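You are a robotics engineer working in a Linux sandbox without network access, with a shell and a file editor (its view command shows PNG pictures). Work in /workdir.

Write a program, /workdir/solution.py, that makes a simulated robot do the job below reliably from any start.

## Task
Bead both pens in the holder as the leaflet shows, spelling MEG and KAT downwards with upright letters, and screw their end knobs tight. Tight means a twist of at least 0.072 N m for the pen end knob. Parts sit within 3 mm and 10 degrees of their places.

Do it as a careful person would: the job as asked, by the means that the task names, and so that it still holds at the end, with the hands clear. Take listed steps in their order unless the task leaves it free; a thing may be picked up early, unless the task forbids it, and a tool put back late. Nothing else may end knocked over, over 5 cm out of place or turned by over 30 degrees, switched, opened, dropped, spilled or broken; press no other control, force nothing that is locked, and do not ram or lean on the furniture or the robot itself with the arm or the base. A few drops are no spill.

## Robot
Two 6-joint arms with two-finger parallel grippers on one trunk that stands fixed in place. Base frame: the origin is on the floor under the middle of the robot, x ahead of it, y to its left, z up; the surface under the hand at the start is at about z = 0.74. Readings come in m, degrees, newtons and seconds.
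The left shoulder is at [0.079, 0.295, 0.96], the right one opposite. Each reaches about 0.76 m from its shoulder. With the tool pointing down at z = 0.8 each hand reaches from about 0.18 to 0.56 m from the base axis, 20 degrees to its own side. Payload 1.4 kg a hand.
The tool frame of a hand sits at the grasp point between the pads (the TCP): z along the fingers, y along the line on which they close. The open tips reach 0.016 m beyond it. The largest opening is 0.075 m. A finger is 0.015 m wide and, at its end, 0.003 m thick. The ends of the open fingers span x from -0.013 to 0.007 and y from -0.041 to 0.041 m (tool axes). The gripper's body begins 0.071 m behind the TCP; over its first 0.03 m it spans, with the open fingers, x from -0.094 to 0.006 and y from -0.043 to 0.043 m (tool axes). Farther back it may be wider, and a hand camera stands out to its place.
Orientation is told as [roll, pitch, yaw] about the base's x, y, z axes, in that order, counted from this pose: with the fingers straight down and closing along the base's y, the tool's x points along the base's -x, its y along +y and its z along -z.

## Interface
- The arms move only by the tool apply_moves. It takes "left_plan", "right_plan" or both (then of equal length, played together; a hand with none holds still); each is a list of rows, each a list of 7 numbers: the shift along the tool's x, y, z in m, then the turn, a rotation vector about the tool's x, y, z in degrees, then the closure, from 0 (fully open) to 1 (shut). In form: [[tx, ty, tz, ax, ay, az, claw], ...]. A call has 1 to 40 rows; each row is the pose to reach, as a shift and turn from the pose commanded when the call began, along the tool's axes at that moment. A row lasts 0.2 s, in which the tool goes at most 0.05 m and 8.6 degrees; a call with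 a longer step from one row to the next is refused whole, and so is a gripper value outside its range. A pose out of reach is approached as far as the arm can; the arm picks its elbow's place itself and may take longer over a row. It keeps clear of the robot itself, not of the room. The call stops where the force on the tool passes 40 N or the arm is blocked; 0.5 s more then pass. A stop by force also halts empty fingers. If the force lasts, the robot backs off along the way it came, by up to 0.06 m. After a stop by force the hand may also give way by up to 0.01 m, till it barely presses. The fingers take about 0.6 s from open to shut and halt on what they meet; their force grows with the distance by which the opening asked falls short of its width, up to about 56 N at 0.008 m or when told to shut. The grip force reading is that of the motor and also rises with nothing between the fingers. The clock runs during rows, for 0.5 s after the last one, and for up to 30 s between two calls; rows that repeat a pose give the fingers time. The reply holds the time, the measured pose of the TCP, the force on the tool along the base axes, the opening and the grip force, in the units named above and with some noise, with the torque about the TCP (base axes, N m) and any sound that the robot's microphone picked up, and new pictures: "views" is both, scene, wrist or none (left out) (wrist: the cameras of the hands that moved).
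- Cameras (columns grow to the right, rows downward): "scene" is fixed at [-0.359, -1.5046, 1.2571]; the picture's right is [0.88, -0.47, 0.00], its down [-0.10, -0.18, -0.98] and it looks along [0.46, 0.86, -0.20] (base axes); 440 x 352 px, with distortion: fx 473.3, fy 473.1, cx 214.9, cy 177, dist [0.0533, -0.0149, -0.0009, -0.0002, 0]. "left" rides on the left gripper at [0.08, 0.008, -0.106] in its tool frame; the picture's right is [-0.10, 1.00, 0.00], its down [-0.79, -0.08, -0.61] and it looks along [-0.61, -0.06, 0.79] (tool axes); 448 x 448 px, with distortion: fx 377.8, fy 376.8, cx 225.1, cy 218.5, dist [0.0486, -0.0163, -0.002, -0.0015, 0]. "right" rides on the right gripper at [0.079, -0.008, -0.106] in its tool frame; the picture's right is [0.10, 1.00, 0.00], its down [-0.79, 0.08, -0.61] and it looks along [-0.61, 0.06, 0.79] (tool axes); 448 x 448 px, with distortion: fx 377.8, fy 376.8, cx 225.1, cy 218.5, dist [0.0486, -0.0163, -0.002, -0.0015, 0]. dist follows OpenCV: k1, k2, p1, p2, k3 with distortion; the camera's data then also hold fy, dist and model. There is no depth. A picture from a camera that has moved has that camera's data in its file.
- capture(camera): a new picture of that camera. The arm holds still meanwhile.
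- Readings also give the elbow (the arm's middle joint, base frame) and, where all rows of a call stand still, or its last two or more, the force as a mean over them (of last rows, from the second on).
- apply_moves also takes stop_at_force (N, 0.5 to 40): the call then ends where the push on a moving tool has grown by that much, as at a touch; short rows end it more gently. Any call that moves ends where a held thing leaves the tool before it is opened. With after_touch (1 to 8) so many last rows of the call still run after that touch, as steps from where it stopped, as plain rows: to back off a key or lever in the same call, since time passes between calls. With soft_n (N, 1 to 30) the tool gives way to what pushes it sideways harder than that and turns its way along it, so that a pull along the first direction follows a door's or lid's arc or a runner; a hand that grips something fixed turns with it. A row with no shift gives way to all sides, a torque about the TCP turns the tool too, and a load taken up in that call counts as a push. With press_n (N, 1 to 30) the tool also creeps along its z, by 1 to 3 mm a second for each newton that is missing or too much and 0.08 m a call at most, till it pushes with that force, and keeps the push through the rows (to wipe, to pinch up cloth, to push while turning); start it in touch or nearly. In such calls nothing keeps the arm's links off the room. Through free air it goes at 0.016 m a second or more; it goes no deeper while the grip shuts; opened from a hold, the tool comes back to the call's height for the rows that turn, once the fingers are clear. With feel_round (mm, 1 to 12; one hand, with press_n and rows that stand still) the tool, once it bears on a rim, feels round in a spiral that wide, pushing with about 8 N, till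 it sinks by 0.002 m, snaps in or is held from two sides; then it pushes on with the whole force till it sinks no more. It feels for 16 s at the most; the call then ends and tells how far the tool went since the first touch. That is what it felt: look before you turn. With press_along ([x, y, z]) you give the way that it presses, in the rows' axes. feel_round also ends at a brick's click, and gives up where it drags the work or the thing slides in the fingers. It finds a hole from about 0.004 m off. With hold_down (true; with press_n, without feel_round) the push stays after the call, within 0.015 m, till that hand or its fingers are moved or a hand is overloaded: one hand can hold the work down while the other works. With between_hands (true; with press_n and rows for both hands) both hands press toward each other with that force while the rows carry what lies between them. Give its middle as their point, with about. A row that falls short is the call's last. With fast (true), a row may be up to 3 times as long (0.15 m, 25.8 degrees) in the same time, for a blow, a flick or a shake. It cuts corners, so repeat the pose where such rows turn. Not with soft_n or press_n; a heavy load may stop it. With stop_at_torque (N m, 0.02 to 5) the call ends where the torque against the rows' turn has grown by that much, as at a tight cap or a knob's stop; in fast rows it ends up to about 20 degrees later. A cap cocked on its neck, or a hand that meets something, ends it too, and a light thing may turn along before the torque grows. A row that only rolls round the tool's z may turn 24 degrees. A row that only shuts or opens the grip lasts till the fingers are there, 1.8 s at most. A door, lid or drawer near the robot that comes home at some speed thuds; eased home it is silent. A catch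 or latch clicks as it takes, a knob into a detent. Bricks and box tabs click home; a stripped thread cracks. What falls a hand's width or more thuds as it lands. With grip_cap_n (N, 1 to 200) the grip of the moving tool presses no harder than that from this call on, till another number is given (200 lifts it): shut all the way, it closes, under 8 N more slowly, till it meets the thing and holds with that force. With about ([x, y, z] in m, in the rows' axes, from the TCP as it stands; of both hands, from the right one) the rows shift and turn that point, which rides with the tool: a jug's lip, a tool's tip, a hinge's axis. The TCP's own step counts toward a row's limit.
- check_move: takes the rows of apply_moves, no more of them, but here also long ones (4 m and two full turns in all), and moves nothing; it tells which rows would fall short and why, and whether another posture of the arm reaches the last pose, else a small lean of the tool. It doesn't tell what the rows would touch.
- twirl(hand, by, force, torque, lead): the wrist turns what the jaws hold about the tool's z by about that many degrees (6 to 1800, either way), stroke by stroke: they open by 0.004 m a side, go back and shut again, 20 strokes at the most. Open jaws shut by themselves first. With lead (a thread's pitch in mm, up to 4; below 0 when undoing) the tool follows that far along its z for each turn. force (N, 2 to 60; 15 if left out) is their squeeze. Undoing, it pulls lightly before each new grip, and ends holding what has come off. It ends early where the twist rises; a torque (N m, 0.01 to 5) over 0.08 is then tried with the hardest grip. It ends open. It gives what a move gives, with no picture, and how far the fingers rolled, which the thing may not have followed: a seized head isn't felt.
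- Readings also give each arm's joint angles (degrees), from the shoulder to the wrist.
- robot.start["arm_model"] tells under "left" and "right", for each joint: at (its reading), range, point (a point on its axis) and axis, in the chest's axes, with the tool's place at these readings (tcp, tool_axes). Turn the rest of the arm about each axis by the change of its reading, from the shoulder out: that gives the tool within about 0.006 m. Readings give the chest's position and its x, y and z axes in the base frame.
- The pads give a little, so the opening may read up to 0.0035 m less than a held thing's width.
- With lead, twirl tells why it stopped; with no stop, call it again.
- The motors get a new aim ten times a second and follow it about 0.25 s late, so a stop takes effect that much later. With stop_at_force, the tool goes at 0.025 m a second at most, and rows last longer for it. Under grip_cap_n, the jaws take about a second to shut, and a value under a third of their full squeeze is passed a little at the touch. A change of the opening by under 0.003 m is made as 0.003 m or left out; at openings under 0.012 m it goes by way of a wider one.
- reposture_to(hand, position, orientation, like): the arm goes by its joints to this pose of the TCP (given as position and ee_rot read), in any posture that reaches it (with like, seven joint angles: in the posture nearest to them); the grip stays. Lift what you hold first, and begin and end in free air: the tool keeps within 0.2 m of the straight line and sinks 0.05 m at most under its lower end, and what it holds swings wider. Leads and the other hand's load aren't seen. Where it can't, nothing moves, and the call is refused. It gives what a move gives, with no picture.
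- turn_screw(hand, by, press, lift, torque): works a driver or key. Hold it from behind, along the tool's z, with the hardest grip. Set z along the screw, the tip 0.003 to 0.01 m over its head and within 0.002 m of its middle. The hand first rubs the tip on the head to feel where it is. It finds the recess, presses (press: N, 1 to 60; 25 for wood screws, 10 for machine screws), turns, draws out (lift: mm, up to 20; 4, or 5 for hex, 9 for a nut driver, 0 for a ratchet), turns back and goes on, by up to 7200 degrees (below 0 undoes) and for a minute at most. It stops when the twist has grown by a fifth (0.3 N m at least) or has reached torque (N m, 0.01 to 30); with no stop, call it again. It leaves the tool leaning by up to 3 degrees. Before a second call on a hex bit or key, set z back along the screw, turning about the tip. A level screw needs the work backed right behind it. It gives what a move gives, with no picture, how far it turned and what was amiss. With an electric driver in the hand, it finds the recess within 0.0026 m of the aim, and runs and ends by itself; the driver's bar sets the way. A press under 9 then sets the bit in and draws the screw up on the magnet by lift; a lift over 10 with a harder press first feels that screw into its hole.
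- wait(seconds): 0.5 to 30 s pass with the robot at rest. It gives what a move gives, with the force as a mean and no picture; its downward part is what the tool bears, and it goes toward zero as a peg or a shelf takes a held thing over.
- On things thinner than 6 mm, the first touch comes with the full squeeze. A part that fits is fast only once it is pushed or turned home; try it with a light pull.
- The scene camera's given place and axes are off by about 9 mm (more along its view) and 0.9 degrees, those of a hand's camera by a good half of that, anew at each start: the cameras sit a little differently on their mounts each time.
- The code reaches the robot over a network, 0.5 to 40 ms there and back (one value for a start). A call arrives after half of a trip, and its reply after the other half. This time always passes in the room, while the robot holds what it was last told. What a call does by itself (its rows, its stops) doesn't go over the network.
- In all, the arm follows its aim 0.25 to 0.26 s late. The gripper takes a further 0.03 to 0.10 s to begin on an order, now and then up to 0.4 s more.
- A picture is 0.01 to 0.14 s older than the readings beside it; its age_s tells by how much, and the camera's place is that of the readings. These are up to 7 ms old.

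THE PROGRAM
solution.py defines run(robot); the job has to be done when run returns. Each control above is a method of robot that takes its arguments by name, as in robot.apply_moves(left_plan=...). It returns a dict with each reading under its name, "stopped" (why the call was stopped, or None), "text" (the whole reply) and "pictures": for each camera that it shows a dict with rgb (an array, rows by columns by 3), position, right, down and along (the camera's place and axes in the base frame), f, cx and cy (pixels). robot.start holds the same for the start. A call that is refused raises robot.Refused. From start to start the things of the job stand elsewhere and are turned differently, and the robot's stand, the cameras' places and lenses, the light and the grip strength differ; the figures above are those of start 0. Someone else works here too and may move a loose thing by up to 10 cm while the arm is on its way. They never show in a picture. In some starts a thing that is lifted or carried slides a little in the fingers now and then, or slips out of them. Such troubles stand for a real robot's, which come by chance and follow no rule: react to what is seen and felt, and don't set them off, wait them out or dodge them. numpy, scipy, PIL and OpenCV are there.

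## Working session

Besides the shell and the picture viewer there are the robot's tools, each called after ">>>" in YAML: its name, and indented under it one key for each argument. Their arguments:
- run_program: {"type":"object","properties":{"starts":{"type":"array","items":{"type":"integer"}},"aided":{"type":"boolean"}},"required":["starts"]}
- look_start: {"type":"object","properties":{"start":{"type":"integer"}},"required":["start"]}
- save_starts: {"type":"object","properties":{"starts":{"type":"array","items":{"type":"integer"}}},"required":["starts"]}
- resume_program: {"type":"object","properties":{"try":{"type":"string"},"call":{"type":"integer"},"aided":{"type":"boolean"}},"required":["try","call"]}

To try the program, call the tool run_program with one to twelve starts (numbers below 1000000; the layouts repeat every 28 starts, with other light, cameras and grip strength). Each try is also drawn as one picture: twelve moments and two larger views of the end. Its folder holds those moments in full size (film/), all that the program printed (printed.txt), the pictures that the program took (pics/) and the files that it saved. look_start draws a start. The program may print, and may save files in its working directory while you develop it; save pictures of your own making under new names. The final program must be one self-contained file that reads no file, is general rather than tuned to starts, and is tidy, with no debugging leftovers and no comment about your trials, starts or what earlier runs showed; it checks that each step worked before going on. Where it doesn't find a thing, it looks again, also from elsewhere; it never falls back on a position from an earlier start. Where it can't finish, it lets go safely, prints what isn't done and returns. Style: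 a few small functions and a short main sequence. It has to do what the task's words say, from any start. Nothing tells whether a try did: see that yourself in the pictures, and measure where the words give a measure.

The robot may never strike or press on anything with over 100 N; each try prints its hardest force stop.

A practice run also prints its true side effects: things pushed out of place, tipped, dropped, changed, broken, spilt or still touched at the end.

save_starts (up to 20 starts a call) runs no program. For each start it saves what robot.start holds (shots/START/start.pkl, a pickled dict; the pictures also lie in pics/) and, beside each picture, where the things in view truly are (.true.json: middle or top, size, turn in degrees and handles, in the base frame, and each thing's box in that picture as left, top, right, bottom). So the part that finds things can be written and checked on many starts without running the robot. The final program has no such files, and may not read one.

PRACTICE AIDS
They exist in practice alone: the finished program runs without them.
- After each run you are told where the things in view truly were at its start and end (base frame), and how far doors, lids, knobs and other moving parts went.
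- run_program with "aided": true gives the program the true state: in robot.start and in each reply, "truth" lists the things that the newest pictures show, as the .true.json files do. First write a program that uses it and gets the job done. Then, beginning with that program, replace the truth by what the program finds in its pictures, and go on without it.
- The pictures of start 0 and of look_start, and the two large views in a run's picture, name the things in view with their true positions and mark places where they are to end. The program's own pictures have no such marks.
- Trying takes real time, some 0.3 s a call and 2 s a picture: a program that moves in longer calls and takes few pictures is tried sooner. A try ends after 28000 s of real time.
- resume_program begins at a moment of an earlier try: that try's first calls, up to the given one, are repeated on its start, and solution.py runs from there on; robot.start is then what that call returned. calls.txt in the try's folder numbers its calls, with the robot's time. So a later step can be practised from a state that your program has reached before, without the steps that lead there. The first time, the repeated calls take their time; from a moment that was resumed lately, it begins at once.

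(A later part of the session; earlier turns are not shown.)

>>> run_program:
  starts: [112,85,87,116,121,122,95,103]
  aided: true

```text
start 112: the program ran to its end; ended at 2299 s after 1348 calls; force stops 0; side effects: none; picture: runs/029_start112/film.png
truly, at the start (base frame, m): pink pen middle [0.516, 0.257, 0.823], turned -96.0 degrees; white round bead middle [0.706, 0.102, 0.747], turned 161.0 degrees; green letter bead middle [0.696, -0.199, 0.747], turned -121.0 degrees; yellow letter bead middle [0.45, -0.105, 0.747], turned 19.0 degrees; red letter bead middle [0.378, 0.082, 0.747], turned -138.0 degrees; white round bead middle [0.385, -0.187, 0.747], turned 59.0 degrees; teal pen middle [0.448, 0.268, 0.823], turned -96.0 degrees; black round bead middle [0.447, 0.077, 0.747], turned 81.0 degrees; blue letter bead middle [0.7, -0.094, 0.747], turned 81.0 degrees; purple letter bead middle [0.387, -0.061, 0.747], turned -94.0 degrees; orange letter bead middle [0.407, -0.224, 0.747], turned 67.0 degrees; black round bead middle [0.497, 0.141, 0.747], turned -140.0 degrees; pen end knob middle [0.503, -0.048, 0.756], turned 90.0 degrees; pen end knob middle [0.503, -0.162, 0.756], turned 90.0 degrees; pen rack middle [0.481, 0.261, 0.76], turned -96.0 degrees; brown leather cuff middle [0.58, -0.362, 0.759], turned 0.0 degrees
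truly, at the end (base frame, m): pink pen middle [0.555, 0.14, 0.823], turned -88.0 degrees; white round bead middle [0.555, 0.141, 0.831], turned -24.0 degrees; green letter bead middle [0.555, 0.14, 0.845], turned 1.0 degrees; yellow letter bead middle [0.555, 0.14, 0.859], turned 88.0 degrees; red letter bead middle [0.555, 0.14, 0.873], turned -94.0 degrees; white round bead middle [0.555, 0.14, 0.887], turned 104.0 degrees; teal pen middle [0.555, 0.059, 0.823], turned -88.0 degrees; black round bead middle [0.555, 0.058, 0.887], turned 158.0 degrees; blue letter bead middle [0.555, 0.059, 0.845], turned 176.0 degrees; purple letter bead middle [0.555, 0.058, 0.859], turned -90.0 degrees; orange letter bead middle [0.555, 0.058, 0.873], turned 89.0 degrees; black round bead middle [0.555, 0.059, 0.831], turned -144.0 degrees; pen end knob middle [0.555, 0.14, 0.901], turned 50.0 degrees; pen end knob middle [0.555, 0.058, 0.901], turned 65.0 degrees; pen rack middle [0.481, 0.262, 0.76], turned -97.0 degrees
Trying again, as the knob piece does not go onto the teal pen.
real 4644 s; 322 MB; pictures 324

start 85: the program ran to its end; ended at 2257 s after 1315 calls; force stops 0; side effects: none; picture: runs/029_start85/film.png
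truly, at the start (base frame, m): pink pen middle [0.527, 0.211, 0.823], turned -92.0 degrees; white round bead middle [0.559, -0.065, 0.755], turned 59.0 degrees; green letter bead middle [0.645, -0.15, 0.747], turned -4.0 degrees; yellow letter bead middle [0.505, -0.159, 0.755], turned 164.0 degrees; red letter bead middle [0.565, 0.095, 0.747], turned 101.0 degrees; white round bead middle [0.537, -0.255, 0.747], turned -73.0 degrees; teal pen middle [0.458, 0.216, 0.823], turned -92.0 degrees; black round bead middle [0.602, 0.16, 0.747], turned -121.0 degrees; blue letter bead middle [0.384, -0.142, 0.747], turned 98.0 degrees; purple letter bead middle [0.613, 0.066, 0.747], turned -39.0 degrees; orange letter bead middle [0.36, -0.238, 0.747], turned -76.0 degrees; black round bead middle [0.629, -0.002, 0.747], turned -19.0 degrees; pen end knob middle [0.462, -0.075, 0.756], turned 13.0 degrees; pen end knob middle [0.466, -0.255, 0.747], turned 14.0 degrees; pen rack middle [0.492, 0.212, 0.76], turned -92.0 degrees; brown leather cuff middle [0.53, -0.412, 0.759], turned 0.0 degrees
truly, at the end (base frame, m): pink pen middle [0.505, 0.09, 0.823], turned -86.0 degrees; white round bead middle [0.505, 0.09, 0.831], turned 30.0 degrees; green letter bead middle [0.505, 0.09, 0.845], turned -88.0 degrees; yellow letter bead middle [0.505, 0.09, 0.859], turned 92.0 degrees; red letter bead middle [0.505, 0.09, 0.873], turned -179.0 degrees; white round bead middle [0.505, 0.09, 0.887], turned -91.0 degrees; teal pen middle [0.505, 0.01, 0.823], turned -149.0 degrees; black round bead middle [0.505, 0.01, 0.887], turned 143.0 degrees; blue letter bead middle [0.505, 0.01, 0.845], turned 73.0 degrees; purple letter bead middle [0.505, 0.01, 0.859], turned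 -19.0 degrees; orange letter bead middle [0.505, 0.01, 0.873], turned -113.0 degrees; black round bead middle [0.505, 0.01, 0.831], turned -62.0 degrees; pen end knob middle [0.505, 0.089, 0.901], turned -15.0 degrees; pen end knob middle [0.505, 0.01, 0.901], turned -9.0 degrees; pen rack middle [0.492, 0.212, 0.76], turned -92.0 degrees; black leather cuff middle [0.53, -0.328, 0.759], turned 0.0 degrees
real 4638 s; 324 MB; pictures 326

start 87: the program ran to its end; ended at 2363 s after 1324 calls; force stops 0; side effects: none; picture: runs/029_start87/film.png
truly, at the start (base frame, m): pink pen middle [0.469, 0.301, 0.823], turned -77.0 degrees; white round bead middle [0.358, 0.104, 0.747], turned 21.0 degrees; green letter bead middle [0.307, -0.13, 0.747], turned -103.0 degrees; yellow letter bead middle [0.465, -0.213, 0.747], turned 76.0 degrees; red letter bead middle [0.44, 0.133, 0.747], turned -22.0 degrees; teal pen middle [0.401, 0.288, 0.823], turned -77.0 degrees; black round bead middle [0.574, 0.043, 0.747], turned -38.0 degrees; black round bead middle [0.449, 0.097, 0.747], turned -64.0 degrees; pen end knob middle [0.431, 0.033, 0.748], turned 180.0 degrees; pen end knob middle [0.502, -0.222, 0.748], turned 60.0 degrees; pen rack middle [0.435, 0.293, 0.76], turned -77.0 degrees; brown leather cuff middle [0.53, -0.362, 0.759], turned 0.0 degrees; beige leather cuff middle [0.53, -0.32, 0.759], turned 0.0 degrees; cuff rest middle [0.53, -0.32, 0.748], turned -90.0 degrees; black leather cuff middle [0.53, -0.278, 0.759], turned 0.0 degrees; teal round bead middle [0.491, -0.086, 0.755], turned 90.0 degrees
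truly, at the end (base frame, m): pink pen middle [0.505, 0.14, 0.823], turned -86.0 degrees; white round bead middle [0.505, 0.141, 0.887], turned 27.0 degrees; green letter bead middle [0.505, 0.141, 0.845], turned 0.0 degrees; yellow letter bead middle [0.505, 0.141, 0.859], turned 88.0 degrees; red letter bead middle [0.505, 0.141, 0.873], turned -4.0 degrees; white round bead middle [0.505, 0.141, 0.831], turned 170.0 degrees; teal pen middle [0.505, 0.06, 0.823], turned -86.0 degrees; black round bead middle [0.505, 0.06, 0.887], turned -125.0 degrees; blue letter bead middle [0.505, 0.06, 0.845], turned 92.0 degrees; purple letter bead middle [0.505, 0.061, 0.859], turned -178.0 degrees; orange letter bead middle [0.505, 0.061, 0.873], turned -89.0 degrees; black round bead middle [0.505, 0.061, 0.831], turned -86.0 degrees; pen end knob middle [0.505, 0.141, 0.901], turned -152.0 degrees; pen end knob middle [0.505, 0.06, 0.901], turned 118.0 degrees; pen rack middle [0.435, 0.294, 0.76], turned -77.0 degrees
Trying again, as the orange piece is not in the fingers.
Trying again, as the knob piece has turned in the fingers.
real 4579 s; 323 MB; pictures 337

start 116: the program ran to its end; ended at 2483 s after 1423 calls; force stops 0; side effects: none; picture: runs/029_start116/film.png
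truly, at the start (base frame, m): pink pen middle [0.487, 0.189, 0.823], turned -118.0 degrees; white round bead middle [0.563, 0.163, 0.747], turned -47.0 degrees; green letter bead middle [0.584, -0.262, 0.747], turned -109.0 degrees; yellow letter bead middle [0.465, -0.25, 0.755], turned -6.0 degrees; red letter bead middle [0.689, -0.008, 0.747], turned 20.0 degrees; white round bead middle [0.317, -0.274, 0.747], turned 109.0 degrees; teal pen middle [0.427, 0.225, 0.823], turned -118.0 degrees; black round bead middle [0.627, 0.01, 0.747], turned -83.0 degrees; blue letter bead middle [0.368, -0.231, 0.747], turned -16.0 degrees; purple letter bead middle [0.563, 0.026, 0.747], turned -143.0 degrees; orange letter bead middle [0.443, -0.329, 0.747], turned -20.0 degrees; black round bead middle [0.491, 0.123, 0.747], turned -176.0 degrees; pen end knob middle [0.429, -0.134, 0.756], turned 94.0 degrees; pen end knob middle [0.437, -0.248, 0.756], turned 94.0 degrees; teal round bead middle [0.47, -0.169, 0.755], turned 94.0 degrees; bead peg board middle [0.49, -0.187, 0.746], turned -86.0 degrees
truly, at the end (base frame, m): pink pen middle [0.505, 0.04, 0.823], turned -91.0 degrees; white round bead middle [0.505, 0.04, 0.831], turned -42.0 degrees; green letter bead middle [0.505, 0.04, 0.845], turned -89.0 degrees; yellow letter bead middle [0.505, 0.04, 0.859], turned -1.0 degrees; red letter bead middle [0.505, 0.04, 0.873], turned 88.0 degrees; white round bead middle [0.505, 0.04, 0.887], turned 53.0 degrees; teal pen middle [0.505, -0.04, 0.823], turned -87.0 degrees; black round bead middle [0.505, -0.039, 0.887], turned -49.0 degrees; blue letter bead middle [0.506, -0.039, 0.845], turned -7.0 degrees; purple letter bead middle [0.506, -0.039,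 0.859], turned -101.0 degrees; orange letter bead middle [0.506, -0.039, 0.873], turned 81.0 degrees; black round bead middle [0.505, -0.04, 0.831], turned 122.0 degrees; pen end knob middle [0.505, 0.04, 0.901], turned 9.0 degrees; pen end knob middle [0.505, -0.039, 0.901], turned -6.0 degrees; pen rack middle [0.457, 0.207, 0.76], turned -119.0 degrees; teal round bead middle [0.471, -0.17, 0.755], turned 94.0 degrees
Trying again, as the hand was stopped while turning the knob.
real 4906 s; 322 MB; pictures 322

start 121: the program ran to its end; ended at 509 s after 258 calls; force stops 1, the hardest at 48 N; side effects: pen teal is still touched; picture: runs/029_start121/film.png
truly, at the start (base frame, m): pink pen middle [0.269, 0.578, 0.823], turned -24.0 degrees; white round bead middle [0.372, 0.18, 0.747], turned 119.0 degrees; green letter bead middle [0.498, 0.071, 0.747], turned 116.0 degrees; yellow letter bead middle [0.605, 0.173, 0.747], turned -159.0 degrees; red letter bead middle [0.599, 0.288, 0.747], turned 150.0 degrees; white round bead middle [0.64, 0.267, 0.747], turned -142.0 degrees; teal pen middle [0.239, 0.516, 0.823], turned -24.0 degrees; black round bead middle [0.508, 0.251, 0.755], turned 37.0 degrees; blue letter bead middle [0.324, 0.199, 0.747], turned 9.0 degrees; purple letter bead middle [0.551, 0.397, 0.747], turned -135.0 degrees; orange letter bead middle [0.448, 0.126, 0.747], turned -27.0 degrees; black round bead middle [0.446, 0.346, 0.747], turned -62.0 degrees; pen end knob middle [0.425, 0.216, 0.756], turned 135.0 degrees; pen end knob middle [0.482, 0.139, 0.756], turned -104.0 degrees; pen rack middle [0.255, 0.546, 0.76], turned -24.0 degrees; teal round bead middle [0.479, 0.216, 0.755], turned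 135.0 degrees
truly, at the end (base frame, m): pink pen middle [0.328, 0.386, 0.823], turned -45.0 degrees; white round bead middle [0.3, 0.089, 0.747], turned 115.0 degrees; green letter bead middle [0.498, 0.071, 0.747], turned 116.0 degrees; yellow letter bead middle [0.605, 0.173, 0.747], turned -159.0 degrees; red letter bead middle [0.599, 0.288, 0.747], turned 150.0 degrees; white round bead middle [0.327, 0.385, 0.831], turned -86.0 degrees; teal pen middle [0.387, 0.33, 0.823], turned 15.0 degrees; black round bead middle [0.508, 0.251, 0.755], turned 37.0 degrees; blue letter bead middle [0.324, 0.199, 0.747], turned 9.0 degrees; purple letter bead middle [0.551, 0.397, 0.747], turned -135.0 degrees; orange letter bead middle [0.448, 0.126, 0.747], turned -27.0 degrees; black round bead middle [0.446, 0.346, 0.747], turned -62.0 degrees; pen end knob middle [0.425, 0.216, 0.756], turned 135.0 degrees; pen end knob middle [0.482, 0.139, 0.756], turned -104.0 degrees; teal round bead middle [0.479, 0.216, 0.755], turned 135.0 degrees; bead peg board middle [0.506, 0.216, 0.746], turned -45.0 degrees
Trying again, as the left arm was held up on its way.
Trying again, as the left arm was held up on its way.
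Trying again, as the left arm was held up on its way.
Trying again, as the left arm was held up on its way.
Trying again, as the left arm was held up on its way.
Trying again, as the left arm was held up on its way.
Stopping, as a step failed again and again. Not done: the black bead onto the teal pen; the green bead onto the pink pen; the blue bead onto the teal pen; the yellow bead onto the pink pen; the purple bead onto the teal pen; the red bead onto the pink pen; the orange bead onto the teal pen; the white bead onto the pink pen; the black bead onto the teal pen; a knob tight onto the pink pen; a knob tight onto the teal pen.
Drawing back again, as the left arm was held up on its way.
Drawing back again, as the left arm was held up on its way.
Drawing back again, as the left arm was held up on its way.
Drawing back again, as the left arm was held up on its way.
Drawing back again, as the left arm was held up on its way.
Drawing back again, as the left arm was held up on its way.
real 875 s; 382 MB; pictures 91

start 122: the program ran to its end; ended at 2356 s after 1473 calls; force stops 1, the hardest at 40 N; side effects: none; picture: runs/029_start122/film.png
truly, at the start (base frame, m): pink pen middle [0.472, 0.21, 0.823], turned -80.0 degrees; white round bead middle [0.483, 0.037, 0.747], turned 99.0 degrees; green letter bead middle [0.378, -0.115, 0.747], turned -81.0 degrees; yellow letter bead middle [0.452, -0.224, 0.747], turned 176.0 degrees; red letter bead middle [0.651, 0.117, 0.747], turned 61.0 degrees; white round bead middle [0.715, -0.117, 0.747], turned -143.0 degrees; teal pen middle [0.404, 0.201, 0.823], turned -80.0 degrees; black round bead middle [0.581, 0.282, 0.747], turned 6.0 degrees; blue letter bead middle [0.394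, -0.037, 0.747], turned 173.0 degrees; purple letter bead middle [0.375, 0.11, 0.747], turned 121.0 degrees; orange letter bead middle [0.778, -0.179, 0.747], turned 65.0 degrees; black round bead middle [0.386, 0.001, 0.747], turned -12.0 degrees; pen end knob middle [0.645, -0.004, 0.748], turned 44.0 degrees; pen end knob middle [0.581, -0.137, 0.756], turned 170.0 degrees; pen rack middle [0.438, 0.204, 0.76], turned -80.0 degrees; brown leather cuff middle [0.58, -0.362, 0.759], turned 0.0 degrees
truly, at the end (base frame, m): pink pen middle [0.555, 0.14, 0.823], turned -88.0 degrees; white round bead middle [0.555, 0.14, 0.831], turned 122.0 degrees; green letter bead middle [0.555, 0.14, 0.845], turned 3.0 degrees; yellow letter bead middle [0.555, 0.14, 0.859], turned -89.0 degrees; red letter bead middle [0.555, 0.14, 0.873], turned 89.0 degrees; white round bead middle [0.555, 0.141, 0.887], turned -77.0 degrees; teal pen middle [0.555, 0.06, 0.823], turned -146.0 degrees; black round bead middle [0.555, 0.06, 0.831], turned 10.0 degrees; blue letter bead middle [0.555, 0.06, 0.845], turned -87.0 degrees; purple letter bead middle [0.555, 0.06, 0.859], turned -170.0 degrees; orange letter bead middle [0.555, 0.06, 0.873], turned 58.0 degrees; black round bead middle [0.554, 0.06, 0.887], turned 28.0 degrees; pen end knob middle [0.555, 0.14, 0.901], turned 45.0 degrees; pen end knob middle [0.555, 0.06, 0.901], turned 121.0 degrees; pen rack middle [0.438, 0.204, 0.76], turned -80.0 degrees
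Trying again, as a move was refused (row 1 steps farther than a row can; nothing moved).
real 4881 s; 323 MB; pictures 341

start 95: the program ran to its end; ended at 2233 s after 1220 calls; force stops 0; side effects: none; picture: runs/029_start95/film.png
truly, at the start (base frame, m): pink pen middle [0.567, 0.341, 0.823], turned -97.0 degrees; white round bead middle [0.404, 0.156, 0.747], turned 26.0 degrees; green letter bead middle [0.412, -0.068, 0.747], turned -99.0 degrees; yellow letter bead middle [0.499, -0.164, 0.747], turned 107.0 degrees; red letter bead middle [0.468, 0.086, 0.747], turned 4.0 degrees; white round bead middle [0.758, -0.045, 0.747], turned 16.0 degrees; teal pen middle [0.499, 0.352, 0.823], turned -97.0 degrees; black round bead middle [0.676, 0.027, 0.747], turned -32.0 degrees; blue letter bead middle [0.443, -0.03, 0.747], turned 58.0 degrees; purple letter bead middle [0.665, 0.24, 0.747], turned 87.0 degrees; orange letter bead middle [0.614, -0.161, 0.747], turned -63.0 degrees; black round bead middle [0.63, -0.004, 0.755], turned 99.0 degrees; pen end knob middle [0.492, 0.045, 0.748], turned 13.0 degrees; pen end knob middle [0.503, -0.112, 0.756], turned 90.0 degrees; pen rack middle [0.532, 0.345, 0.76], turned -97.0 degrees; brown leather cuff middle [0.58, -0.312, 0.759], turned 0.0 degrees
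truly, at the end (base frame, m): pink pen middle [0.556, 0.191, 0.823], turned -90.0 degrees; white round bead middle [0.556, 0.192, 0.831], turned 53.0 degrees; green letter bead middle [0.556, 0.192, 0.845], turned -83.0 degrees; yellow letter bead middle [0.557, 0.192, 0.859], turned -178.0 degrees; red letter bead middle [0.557, 0.192, 0.873], turned 7.0 degrees; white round bead middle [0.783, -0.053, 0.747], turned -41.0 degrees; teal pen middle [0.556, 0.11, 0.823], turned -90.0 degrees; black round bead middle [0.676, 0.027, 0.747], turned -32.0 degrees; blue letter bead middle [0.557, 0.11, 0.845], turned 100.0 degrees; purple letter bead middle [0.557, 0.111, 0.859], turned 98.0 degrees; orange letter bead middle [0.558, 0.11, 0.873], turned 8.0 degrees; black round bead middle [0.557, 0.111, 0.831], turned 113.0 degrees; pen end knob middle [0.492, 0.045, 0.748], turned 13.0 degrees; pen end knob middle [0.471, -0.097, 0.756], turned 79.0 degrees; pen rack middle [0.532, 0.345, 0.76], turned -97.0 degrees
Trying again, as the blue piece does not go onto the teal pen.
Trying again, as the purple piece does not go onto the teal pen.
Trying again, as a move was refused (row 1 steps farther than a row can; nothing moved).
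Trying again, as the white piece is not in the fingers.
Trying again, as a move was refused (row 1 steps farther than a row can; nothing moved).
Trying again, as a move was refused (row 1 steps farther than a row can; nothing moved).
Trying again, as a move was refused (row 1 steps farther than a row can; nothing moved).
Trying again, as a move was refused (row 1 steps farther than a row can; nothing moved).
Stopping, as a step failed again and again. Not done: the white bead onto the pink pen; the black bead onto the teal pen; a knob tight onto the pink pen; a knob tight onto the teal pen.
real 3474 s; 322 MB; pictures 435

start 103: the program ran to its end; ended at 2330 s after 1381 calls; force stops 0; side effects: none; picture: runs/029_start103/film.png
truly, at the start (base frame, m): pink pen middle [0.511, 0.218, 0.823], turned -62.0 degrees; white round bead middle [0.398, 0.07, 0.747], turned -87.0 degrees; green letter bead middle [0.351, -0.141, 0.747], turned 143.0 degrees; yellow letter bead middle [0.522, -0.298, 0.747], turned 11.0 degrees; red letter bead middle [0.402, -0.247, 0.747], turned 56.0 degrees; white round bead middle [0.395, -0.316, 0.747], turned -107.0 degrees; teal pen middle [0.449, 0.188, 0.823], turned -62.0 degrees; black round bead middle [0.623, 0.051, 0.747], turned 150.0 degrees; blue letter bead middle [0.644, -0.205, 0.747], turned -58.0 degrees; purple letter bead middle [0.389, -0.023, 0.747], turned 10.0 degrees; orange letter bead middle [0.632, -0.293, 0.747], turned 139.0 degrees; black round bead middle [0.555, -0.081, 0.747], turned -179.0 degrees; pen end knob middle [0.453, -0.148, 0.756], turned 90.0 degrees; pen end knob middle [0.453, -0.262, 0.756], turned 90.0 degrees; pen rack middle [0.48, 0.202, 0.76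], turned -62.0 degrees; brown leather cuff middle [0.53, -0.462, 0.759], turned 0.0 degrees
truly, at the end (base frame, m): pink pen middle [0.506, 0.04, 0.823], turned -33.0 degrees; white round bead middle [0.505, 0.04, 0.831], turned -141.0 degrees; green letter bead middle [0.506, 0.039, 0.845], turned 168.0 degrees; yellow letter bead middle [0.506, 0.039, 0.859], turned 77.0 degrees; red letter bead middle [0.506, 0.039, 0.873], turned 74.0 degrees; white round bead middle [0.506, 0.039, 0.887], turned -131.0 degrees; teal pen middle [0.505, -0.04, 0.823], turned -28.0 degrees; black round bead middle [0.506, -0.04, 0.831], turned 176.0 degrees; blue letter bead middle [0.505, -0.041, 0.845], turned -89.0 degrees; purple letter bead middle [0.506, -0.041, 0.859], turned 0.0 degrees; orange letter bead middle [0.506, -0.041, 0.873], turned 179.0 degrees; black round bead middle [0.506, -0.041, 0.887], turned 157.0 degrees; pen end knob middle [0.506, -0.041, 0.901], turned 94.0 degrees; pen end knob middle [0.507, 0.039, 0.901], turned -2.0 degrees; pen rack middle [0.481, 0.203, 0.76], turned -62.0 degrees; teal round bead middle [0.491, -0.185, 0.755], turned 90.0 degrees
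real 4713 s; 324 MB; pictures 330
```

```bash
cd /workdir; ls; wc -l parts/*.py; cat tools/brief.sh tools/sh.sh; ls runs | tail -12; df -h /workdir | tail -1
```

```text
__pycache__
parts
pics
runs
shots
solution.py
start0
tmp
tools
   28 parts/00_head.py
  101 parts/10_geom.py
   33 parts/20_kin.py
  106 parts/25_arm.py
  113 parts/30_shot.py
   45 parts/32_shapes.py
   75 parts/35_fit.py
  105 parts/40_calibrate.py
  309 parts/50_find.py
  117 parts/55_bench.py
   70 parts/58_survey.py
   74 parts/60_travel.py
  255 parts/65_grasp.py
   80 parts/68_fetch.py
   69 parts/70_pens.py
  100 parts/75_thread.py
   94 parts/80_knob.py
   49 parts/90_main.py
 1823 total
#!/bin/bash
# brief.sh RUN [extra grep -v pattern]
grep -v "checkpoint\|  grasp\|\] piece\|rod \[\|\] hold\|\] lower\| way \|\] block\|\] pen \|finger str\|calibration\|\] left \[\|\] right \[\|${2:-zzzz}" runs/$1/notes.txt | grep -v "^ \|^Trace\|^$" | sed "s/array(//; s/'yaw', //; s/'tilt', //; s/  */ /g; s/\[ /[/g" | cut -c1-170
sh () 
{ 
    awk -v lo=$2 -v hi=$3 '{ if (match($0,/^\[[0-9]+\]/)) { c=substr($0,2,RLENGTH-2)+0; if (c>=lo && c<=hi) print } }' runs/$1/notes.txt | grep -v checkpoint | sed "s/array(//; s/'yaw', //; s/'tilt', //; s/  */ /g; s/\[ /[/g" | cut -c1-190
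}
028_start117
028_start118
028_start119
028_start125
029_start103
029_start112
029_start116
029_start121
029_start122
029_start85
029_start87
029_start95
/dev/vda        252G   12G   70G  15% /
```

```bash
cd /workdir; cat parts/00_head.py parts/25_arm.py parts/80_knob.py parts/90_main.py
```

```text
"""Beads the two name pens as the leaflet shows and screws their end knobs tight.

Lengths are in metres and angles in radians. A pose is a 4 x 4 matrix in the base frame.
"""
from copy import copy
from dataclasses import dataclass, field, replace
from functools import cached_property
from itertools import combinations, product

import cv2
import numpy as np
from scipy.linalg import block_diag
from scipy.optimize import least_squares
from scipy.spatial.distance import cdist
from scipy.spatial.transform import Rotation

MM, DEG = 1e-3, np.pi / 180
X, Y, Z = np.eye(3)
TABLE = 0.74
# The leaflet: the beads of each pen from the bottom up, which spell MEG and KAT from the top down.
NAMES = {"pink": ("white", "green", "yellow", "red", "white"), "teal": ("black", "blue", "purple", "orange", "black")}
ATTEMPTS = 6


class Trouble(Exception):
    """A step that could not be done."""


OPENING = 75 * MM
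ROW_SHIFT, ROW_TURN, ROW_BEND = 36 * MM, 7 * DEG, 6 * DEG


class Arm:
    """One arm: its last readings, its calibration and its moves, all in true poses."""

    def __init__(self, robot, name, screens):
        self.robot, self.name, self.reading = robot, name, robot.start
        self.side = 1 if name == "left" else -1
        self.base = np.array(robot.start["chest position"]) + [0.06, 0.3 * self.side, 0]
        self.offsets, self.sag, self.stand = np.zeros(6), np.zeros(6), np.eye(4)
        camera = robot.start["pictures"][name]
        axes = Rotation.from_matrix(np.c_[camera["right"], camera["down"], camera["along"]]).as_matrix()
        self.mount = inverse(self.told) @ pose(camera["position"], axes)
        self.claw, self.held, self.balance, self.screens, self.barred = 0.0, None, np.ones(3), screens, []

    def read(self, what):
        return self.reading[f"{self.name}_{what}"]

    @property
    def motors(self):
        angles = np.delete(self.read("joint angles"), 2) - [0, 0, 90, 90, 90, 0]
        return angles * [-self.side, 1, 1, 1, self.side, self.side] * DEG

    @property
    def told(self):
        """The tool's pose as the motors tell it."""
        axes = Rotation.from_euler("xyz", self.read("ee_rot"), degrees=True).as_matrix()
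        return pose(self.read("position"), axes @ DOWN)

    @property
    def tool(self):
        return self.correction(self.motors) @ self.told

    def bend(self, joints):
        """How far the joints truly lie from their readings: offsets, and sag under the hand's weight."""
        frames = links(self.base, joints)
        levers = [np.cross(frame[..., :3, :3] @ axis, frames[-1][..., :3, 3] - frame[..., :3, 3])[..., 2]
                  for frame, axis in zip(frames, JOINT_AXES)]
        return self.offsets - self.sag * np.stack(levers, -1)

    def correction(self, motors, play=0.0):
        true = self.stand @ links(self.base, motors + self.bend(motors) + play)[-1]
        return true @ inverse(links(self.base, motors)[-1])

    def motors_for(self, tools):
        joints = posture(self.base, inverse(self.stand) @ tools)
        return joints - self.bend(joints)

    def reaches(self, tools, slack=0.0):
        motors = self.motors_for(tools)
        return ((motors > JOINT_RANGE[0] - slack) & (motors < JOINT_RANGE[1] + slack)).all(-1)

    def play(self, steps, claws=None, **options):
        """Plays rows, given as poses seen from the tool; returns why they were stopped, or None."""
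        claws = [self.claw] * len(steps) if claws is None else claws
        rows = np.c_[steps[:, :3, 3], rotation_vector(steps[:, :3, :3]) / DEG, claws]
        try:
            self.reading = self.robot.apply_moves(**{f"{self.name}_plan": rows.tolist()}, **options)
        except self.robot.Refused as refusal:
            raise Trouble(f"a move was refused ({refusal})") from refusal
        self.claw = float(claws[-1])
        return self.reading["stopped"]

    def follow(self, motors, pace=1.0, **options):
        """Goes through postures that lie close together, at a share of the greatest pace and slower at the end."""
        motors = np.r_[self.motors[None], motors]
        tools = links(self.base, motors)[-1]
        steps = inverse(tools[:-1]) @ tools[1:]
        efforts = [np.linalg.norm(steps[:, :3, 3], axis=1) / ROW_SHIFT, np.abs(np.diff(motors[:, :3], axis=0)).max(1) / ROW_BEND,
                   np.linalg.norm(rotation_vector(steps[:, :3, :3]), axis=1) / ROW_TURN]
        total = np.r_[0, np.cumsum(np.max(efforts, 0))] / pace
        rows_left = np.arange(int(total[-1]) + 3)[::-1]
        stops = total[-1] - rows_left ** 2 / (rows_left + 2 * pace)
        picks = np.searchsorted(total, stops[stops >= 0] - 1e-9)
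        for part in np.array_split(picks, len(picks) // 40 + 1):
            stopped = self.play(inverse(self.told) @ tools[part], **options)
            if stopped:
                return stopped

    def glide(self, tool, **options):
        """Goes to a pose by the joints."""
        return self.follow(np.linspace(self.motors, self.motors_for(tool), 200), **options)

    def line(self, tool, pace=0.25, **options):
        """Goes straight to a pose."""
        return self.follow(self.motors_for(between(self.tool, tool, 200)), pace, **options)

    def settle(self, tool, within=0.6 * MM, tries=8):
        """Goes straight to a pose, and nudges the tool while the soft joints leave it off; its height counts half."""
        self.line(tool)
        for _ in range(tries):
            change = difference(self.tool, tool)
            if np.linalg.norm(change[:3] * [1, 1, 0.5]) < within:
                break
            self.line(shifted(self.tool, 0.6 * change))

    def open_to(self, width, rows=1, **options):
        return self.play(np.tile(np.eye(4), (rows, 1, 1)), [1 - width / OPENING] * rows, **options)

    def look(self):
        self.play(np.eye(4)[None], views="wrist")
        return Shot(self, self.reading["pictures"][self.name])


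# ---------------------------------------------------------------- the knobs

# Long strokes with a light grip run a knob down, and slip once it is home. Short ones with the hardest grip tighten
# it; they end before the pen could skip in its socket.
STROKE, SHORT_STROKE, WIND_UP, PEN_PLAY = np.array([90, 24, 12, 5]) * DEG
HOME, TIGHT = 0.05, 0.1


def best_swing(bench, arm, knob, pen):
    """The cost, the first heading and the tilt of the best clockwise stroke about a knob."""
    headings, choices = bearing(arm, knob.place) + np.arange(120, -121, -5) * DEG, []
    count = round(STROKE / (5 * DEG)) + 1
    for tilt in np.arange(30, 56, 5) * DEG:
        tools = tool_at(knob.place, aim(headings, np.full(len(headings), tilt)))
        costs = hindrance(bench, arm, tools, pen, 8 * MM * unit(knob.place - arm.base)) + 0.1 * (headings - bearing(arm, knob.place)) ** 2
        choices += [(costs[k:k + count].mean() + abs(tilt - 40 * DEG), headings[k], tilt) for k in range(len(headings) - count + 1)]
    return min(choices)


def measure(bench, arm, pen):
    """Shots of a pen's beads from three sides, and the pen as they show it."""
    shots = look_round(bench, arm, pen.point(pen.seat - 2 * BEAD), 1.5 * NEAR, 45 * DEG)
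    seen = pen.spotted(shots, np.diag([2, 2, 1.5]) * MM, (DEG, DEG, 0))
    note('measure', arm.name, ((seen.tip - pen.tip) / MM).round(1), round(seen.clarity, 2), 'true', true_offset(seen))
    checkpoint((shots, pen, seen), 'measure')
    if seen.clarity < 0.15:
        raise Trouble(f"the {pen.name} pen is not seen in the holder")
    return shots, seen


class Winder:
    """A hand that turns the knob on a pen stroke by stroke, swinging about it; its angles count clockwise."""

    def __init__(self, bench, pen):
        knob = pen.seated("knob", len(pen.beads))
        park(bench)
        self.arm = min(bench.arms, key=lambda arm: best_swing(bench, arm, knob, pen)[0])
        _, self.heading, self.tilt = best_swing(bench, self.arm, knob, pen)
        self.middle = measure(bench, self.arm, pen)[1].point(PEN_LENGTH + 1.5 * MM)
        self.arm.claw, self.angle = 1 - GAPE / OPENING, 0.0
        travel(bench, self.arm, raised(self.tool_at(0.0), 20 * MM), but=pen)

    def tool_at(self, angles):
        return tool_at(self.middle, aim(self.heading - angles, self.tilt + 0 * angles))

    def swing(self, angle, pace=1.0):
        if self.arm.follow(self.arm.motors_for(self.tool_at(np.linspace(self.angle, angle, 100))), pace):
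            raise Trouble("the hand was stopped while turning the knob")
        self.angle = angle

    def grip(self, force):
        """Opens, goes back to the start and shuts; returns whether there is a knob in the fingers."""
        self.arm.open_to(GAPE)
        self.swing(0.0)
        self.arm.settle(self.tool_at(0.0), within=MM)
        self.arm.open_to(0, grip_cap_n=force) if force else None
        note('  grip', force, self.arm.read('grip_width'))
        return 10 * MM < self.arm.read("grip_width") < 16 * MM

    def twist(self, force):
        """Makes a short stroke and eases off again; returns the torque that was read at its end."""
        self.grip(force)
        self.swing(SHORT_STROKE, 0.4)
        torque = np.mean([self.arm.play(np.eye(4)[None]) or self.arm.read("moment")[2] for _ in range(8)])
        note('twist', force, round(torque, 3), true_look(self.arm, self.middle))
        self.swing(SHORT_STROKE - WIND_UP, 0.4)
        note('  eased', true_look(self.arm, self.middle))
        return torque


def tighten(bench, pen):
    """Screws the knob on a pen down till it resists; returns whether there is one."""
    hand = Winder(bench, pen)
    try:
        friction = hand.twist(0)
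        for strokes in (26, 3, 3, 4, 6):
            for _ in range(strokes):
                if not hand.grip(LIGHT_GRIP):
                    return False
                hand.swing(STROKE)
            if all(hand.twist(HARDEST_GRIP) - friction > least for least in (HOME, HOME, TIGHT)):
                hand.swing(hand.angle - PEN_PLAY, 0.4)
                note('  centred', true_look(hand.arm, hand.middle))
                return True
        raise Trouble(f"the knob on the {pen.name} pen does not get tight")
    finally:
        release(hand.arm, 25 * MM * Z)


def screw_on(bench, name):
    pen = bench.pens[name]
    persist(bench, lambda: thread(bench, pen, "knob"), lambda: tighten(bench, pen))


# ---------------------------------------------------------------- the job

def prepare(bench):
    for attempt in range(ATTEMPTS):
        try:
            return take_stock(bench, attempt * 5 * DEG)
        except Trouble as trouble:
            note('TROUBLE', trouble)
            print(f"Looking again, as {trouble}.")
    raise Trouble("the things for the job were not found")


def leaflet_steps(bench):
    """What is to be done, in order: the words for it, the function and the pen."""
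    nearest_first = sorted(NAMES, key=lambda name: bench.pens[name].place @ bench.holder[:3, 0] if name in bench.pens else np.inf)
    return ([(f"the {name} pen into the holder", seat_pen, name) for name in nearest_first]
            + [(f"the {beads[k]} bead onto the {name} pen", add_bead, name) for k in range(5) for name, beads in NAMES.items()]
            + [(f"a knob tight onto the {name} pen", screw_on, name) for name in NAMES])


def work(bench, steps):
    while steps:
        note('STEP', steps[0][0]); checkpoint((bench, len(steps)), 'step')
        _, step, name = steps[0]
        step(bench, name)
        steps.pop(0)
    note('FINISHED'); checkpoint((bench, 0), 'step'); final_report(bench)


def tidy_up(bench):
    for _ in range(ATTEMPTS):
        try:
            return let_go(bench)
        except Trouble as trouble:
            print(f"Drawing back again, as {trouble}.")


def run(robot):
    bench = Bench(robot)
    steps = leaflet_steps(bench)
    try:
        prepare(bench)
        steps = leaflet_steps(bench)
        work(bench, steps)
    except Trouble as trouble:
        note('GIVING UP', _tb.format_exc())
        print(f"Stopping, as {trouble}. Not done: {'; '.join(words for words, _, _ in steps)}.")
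    if bench.board is not None:
        tidy_up(bench)
```

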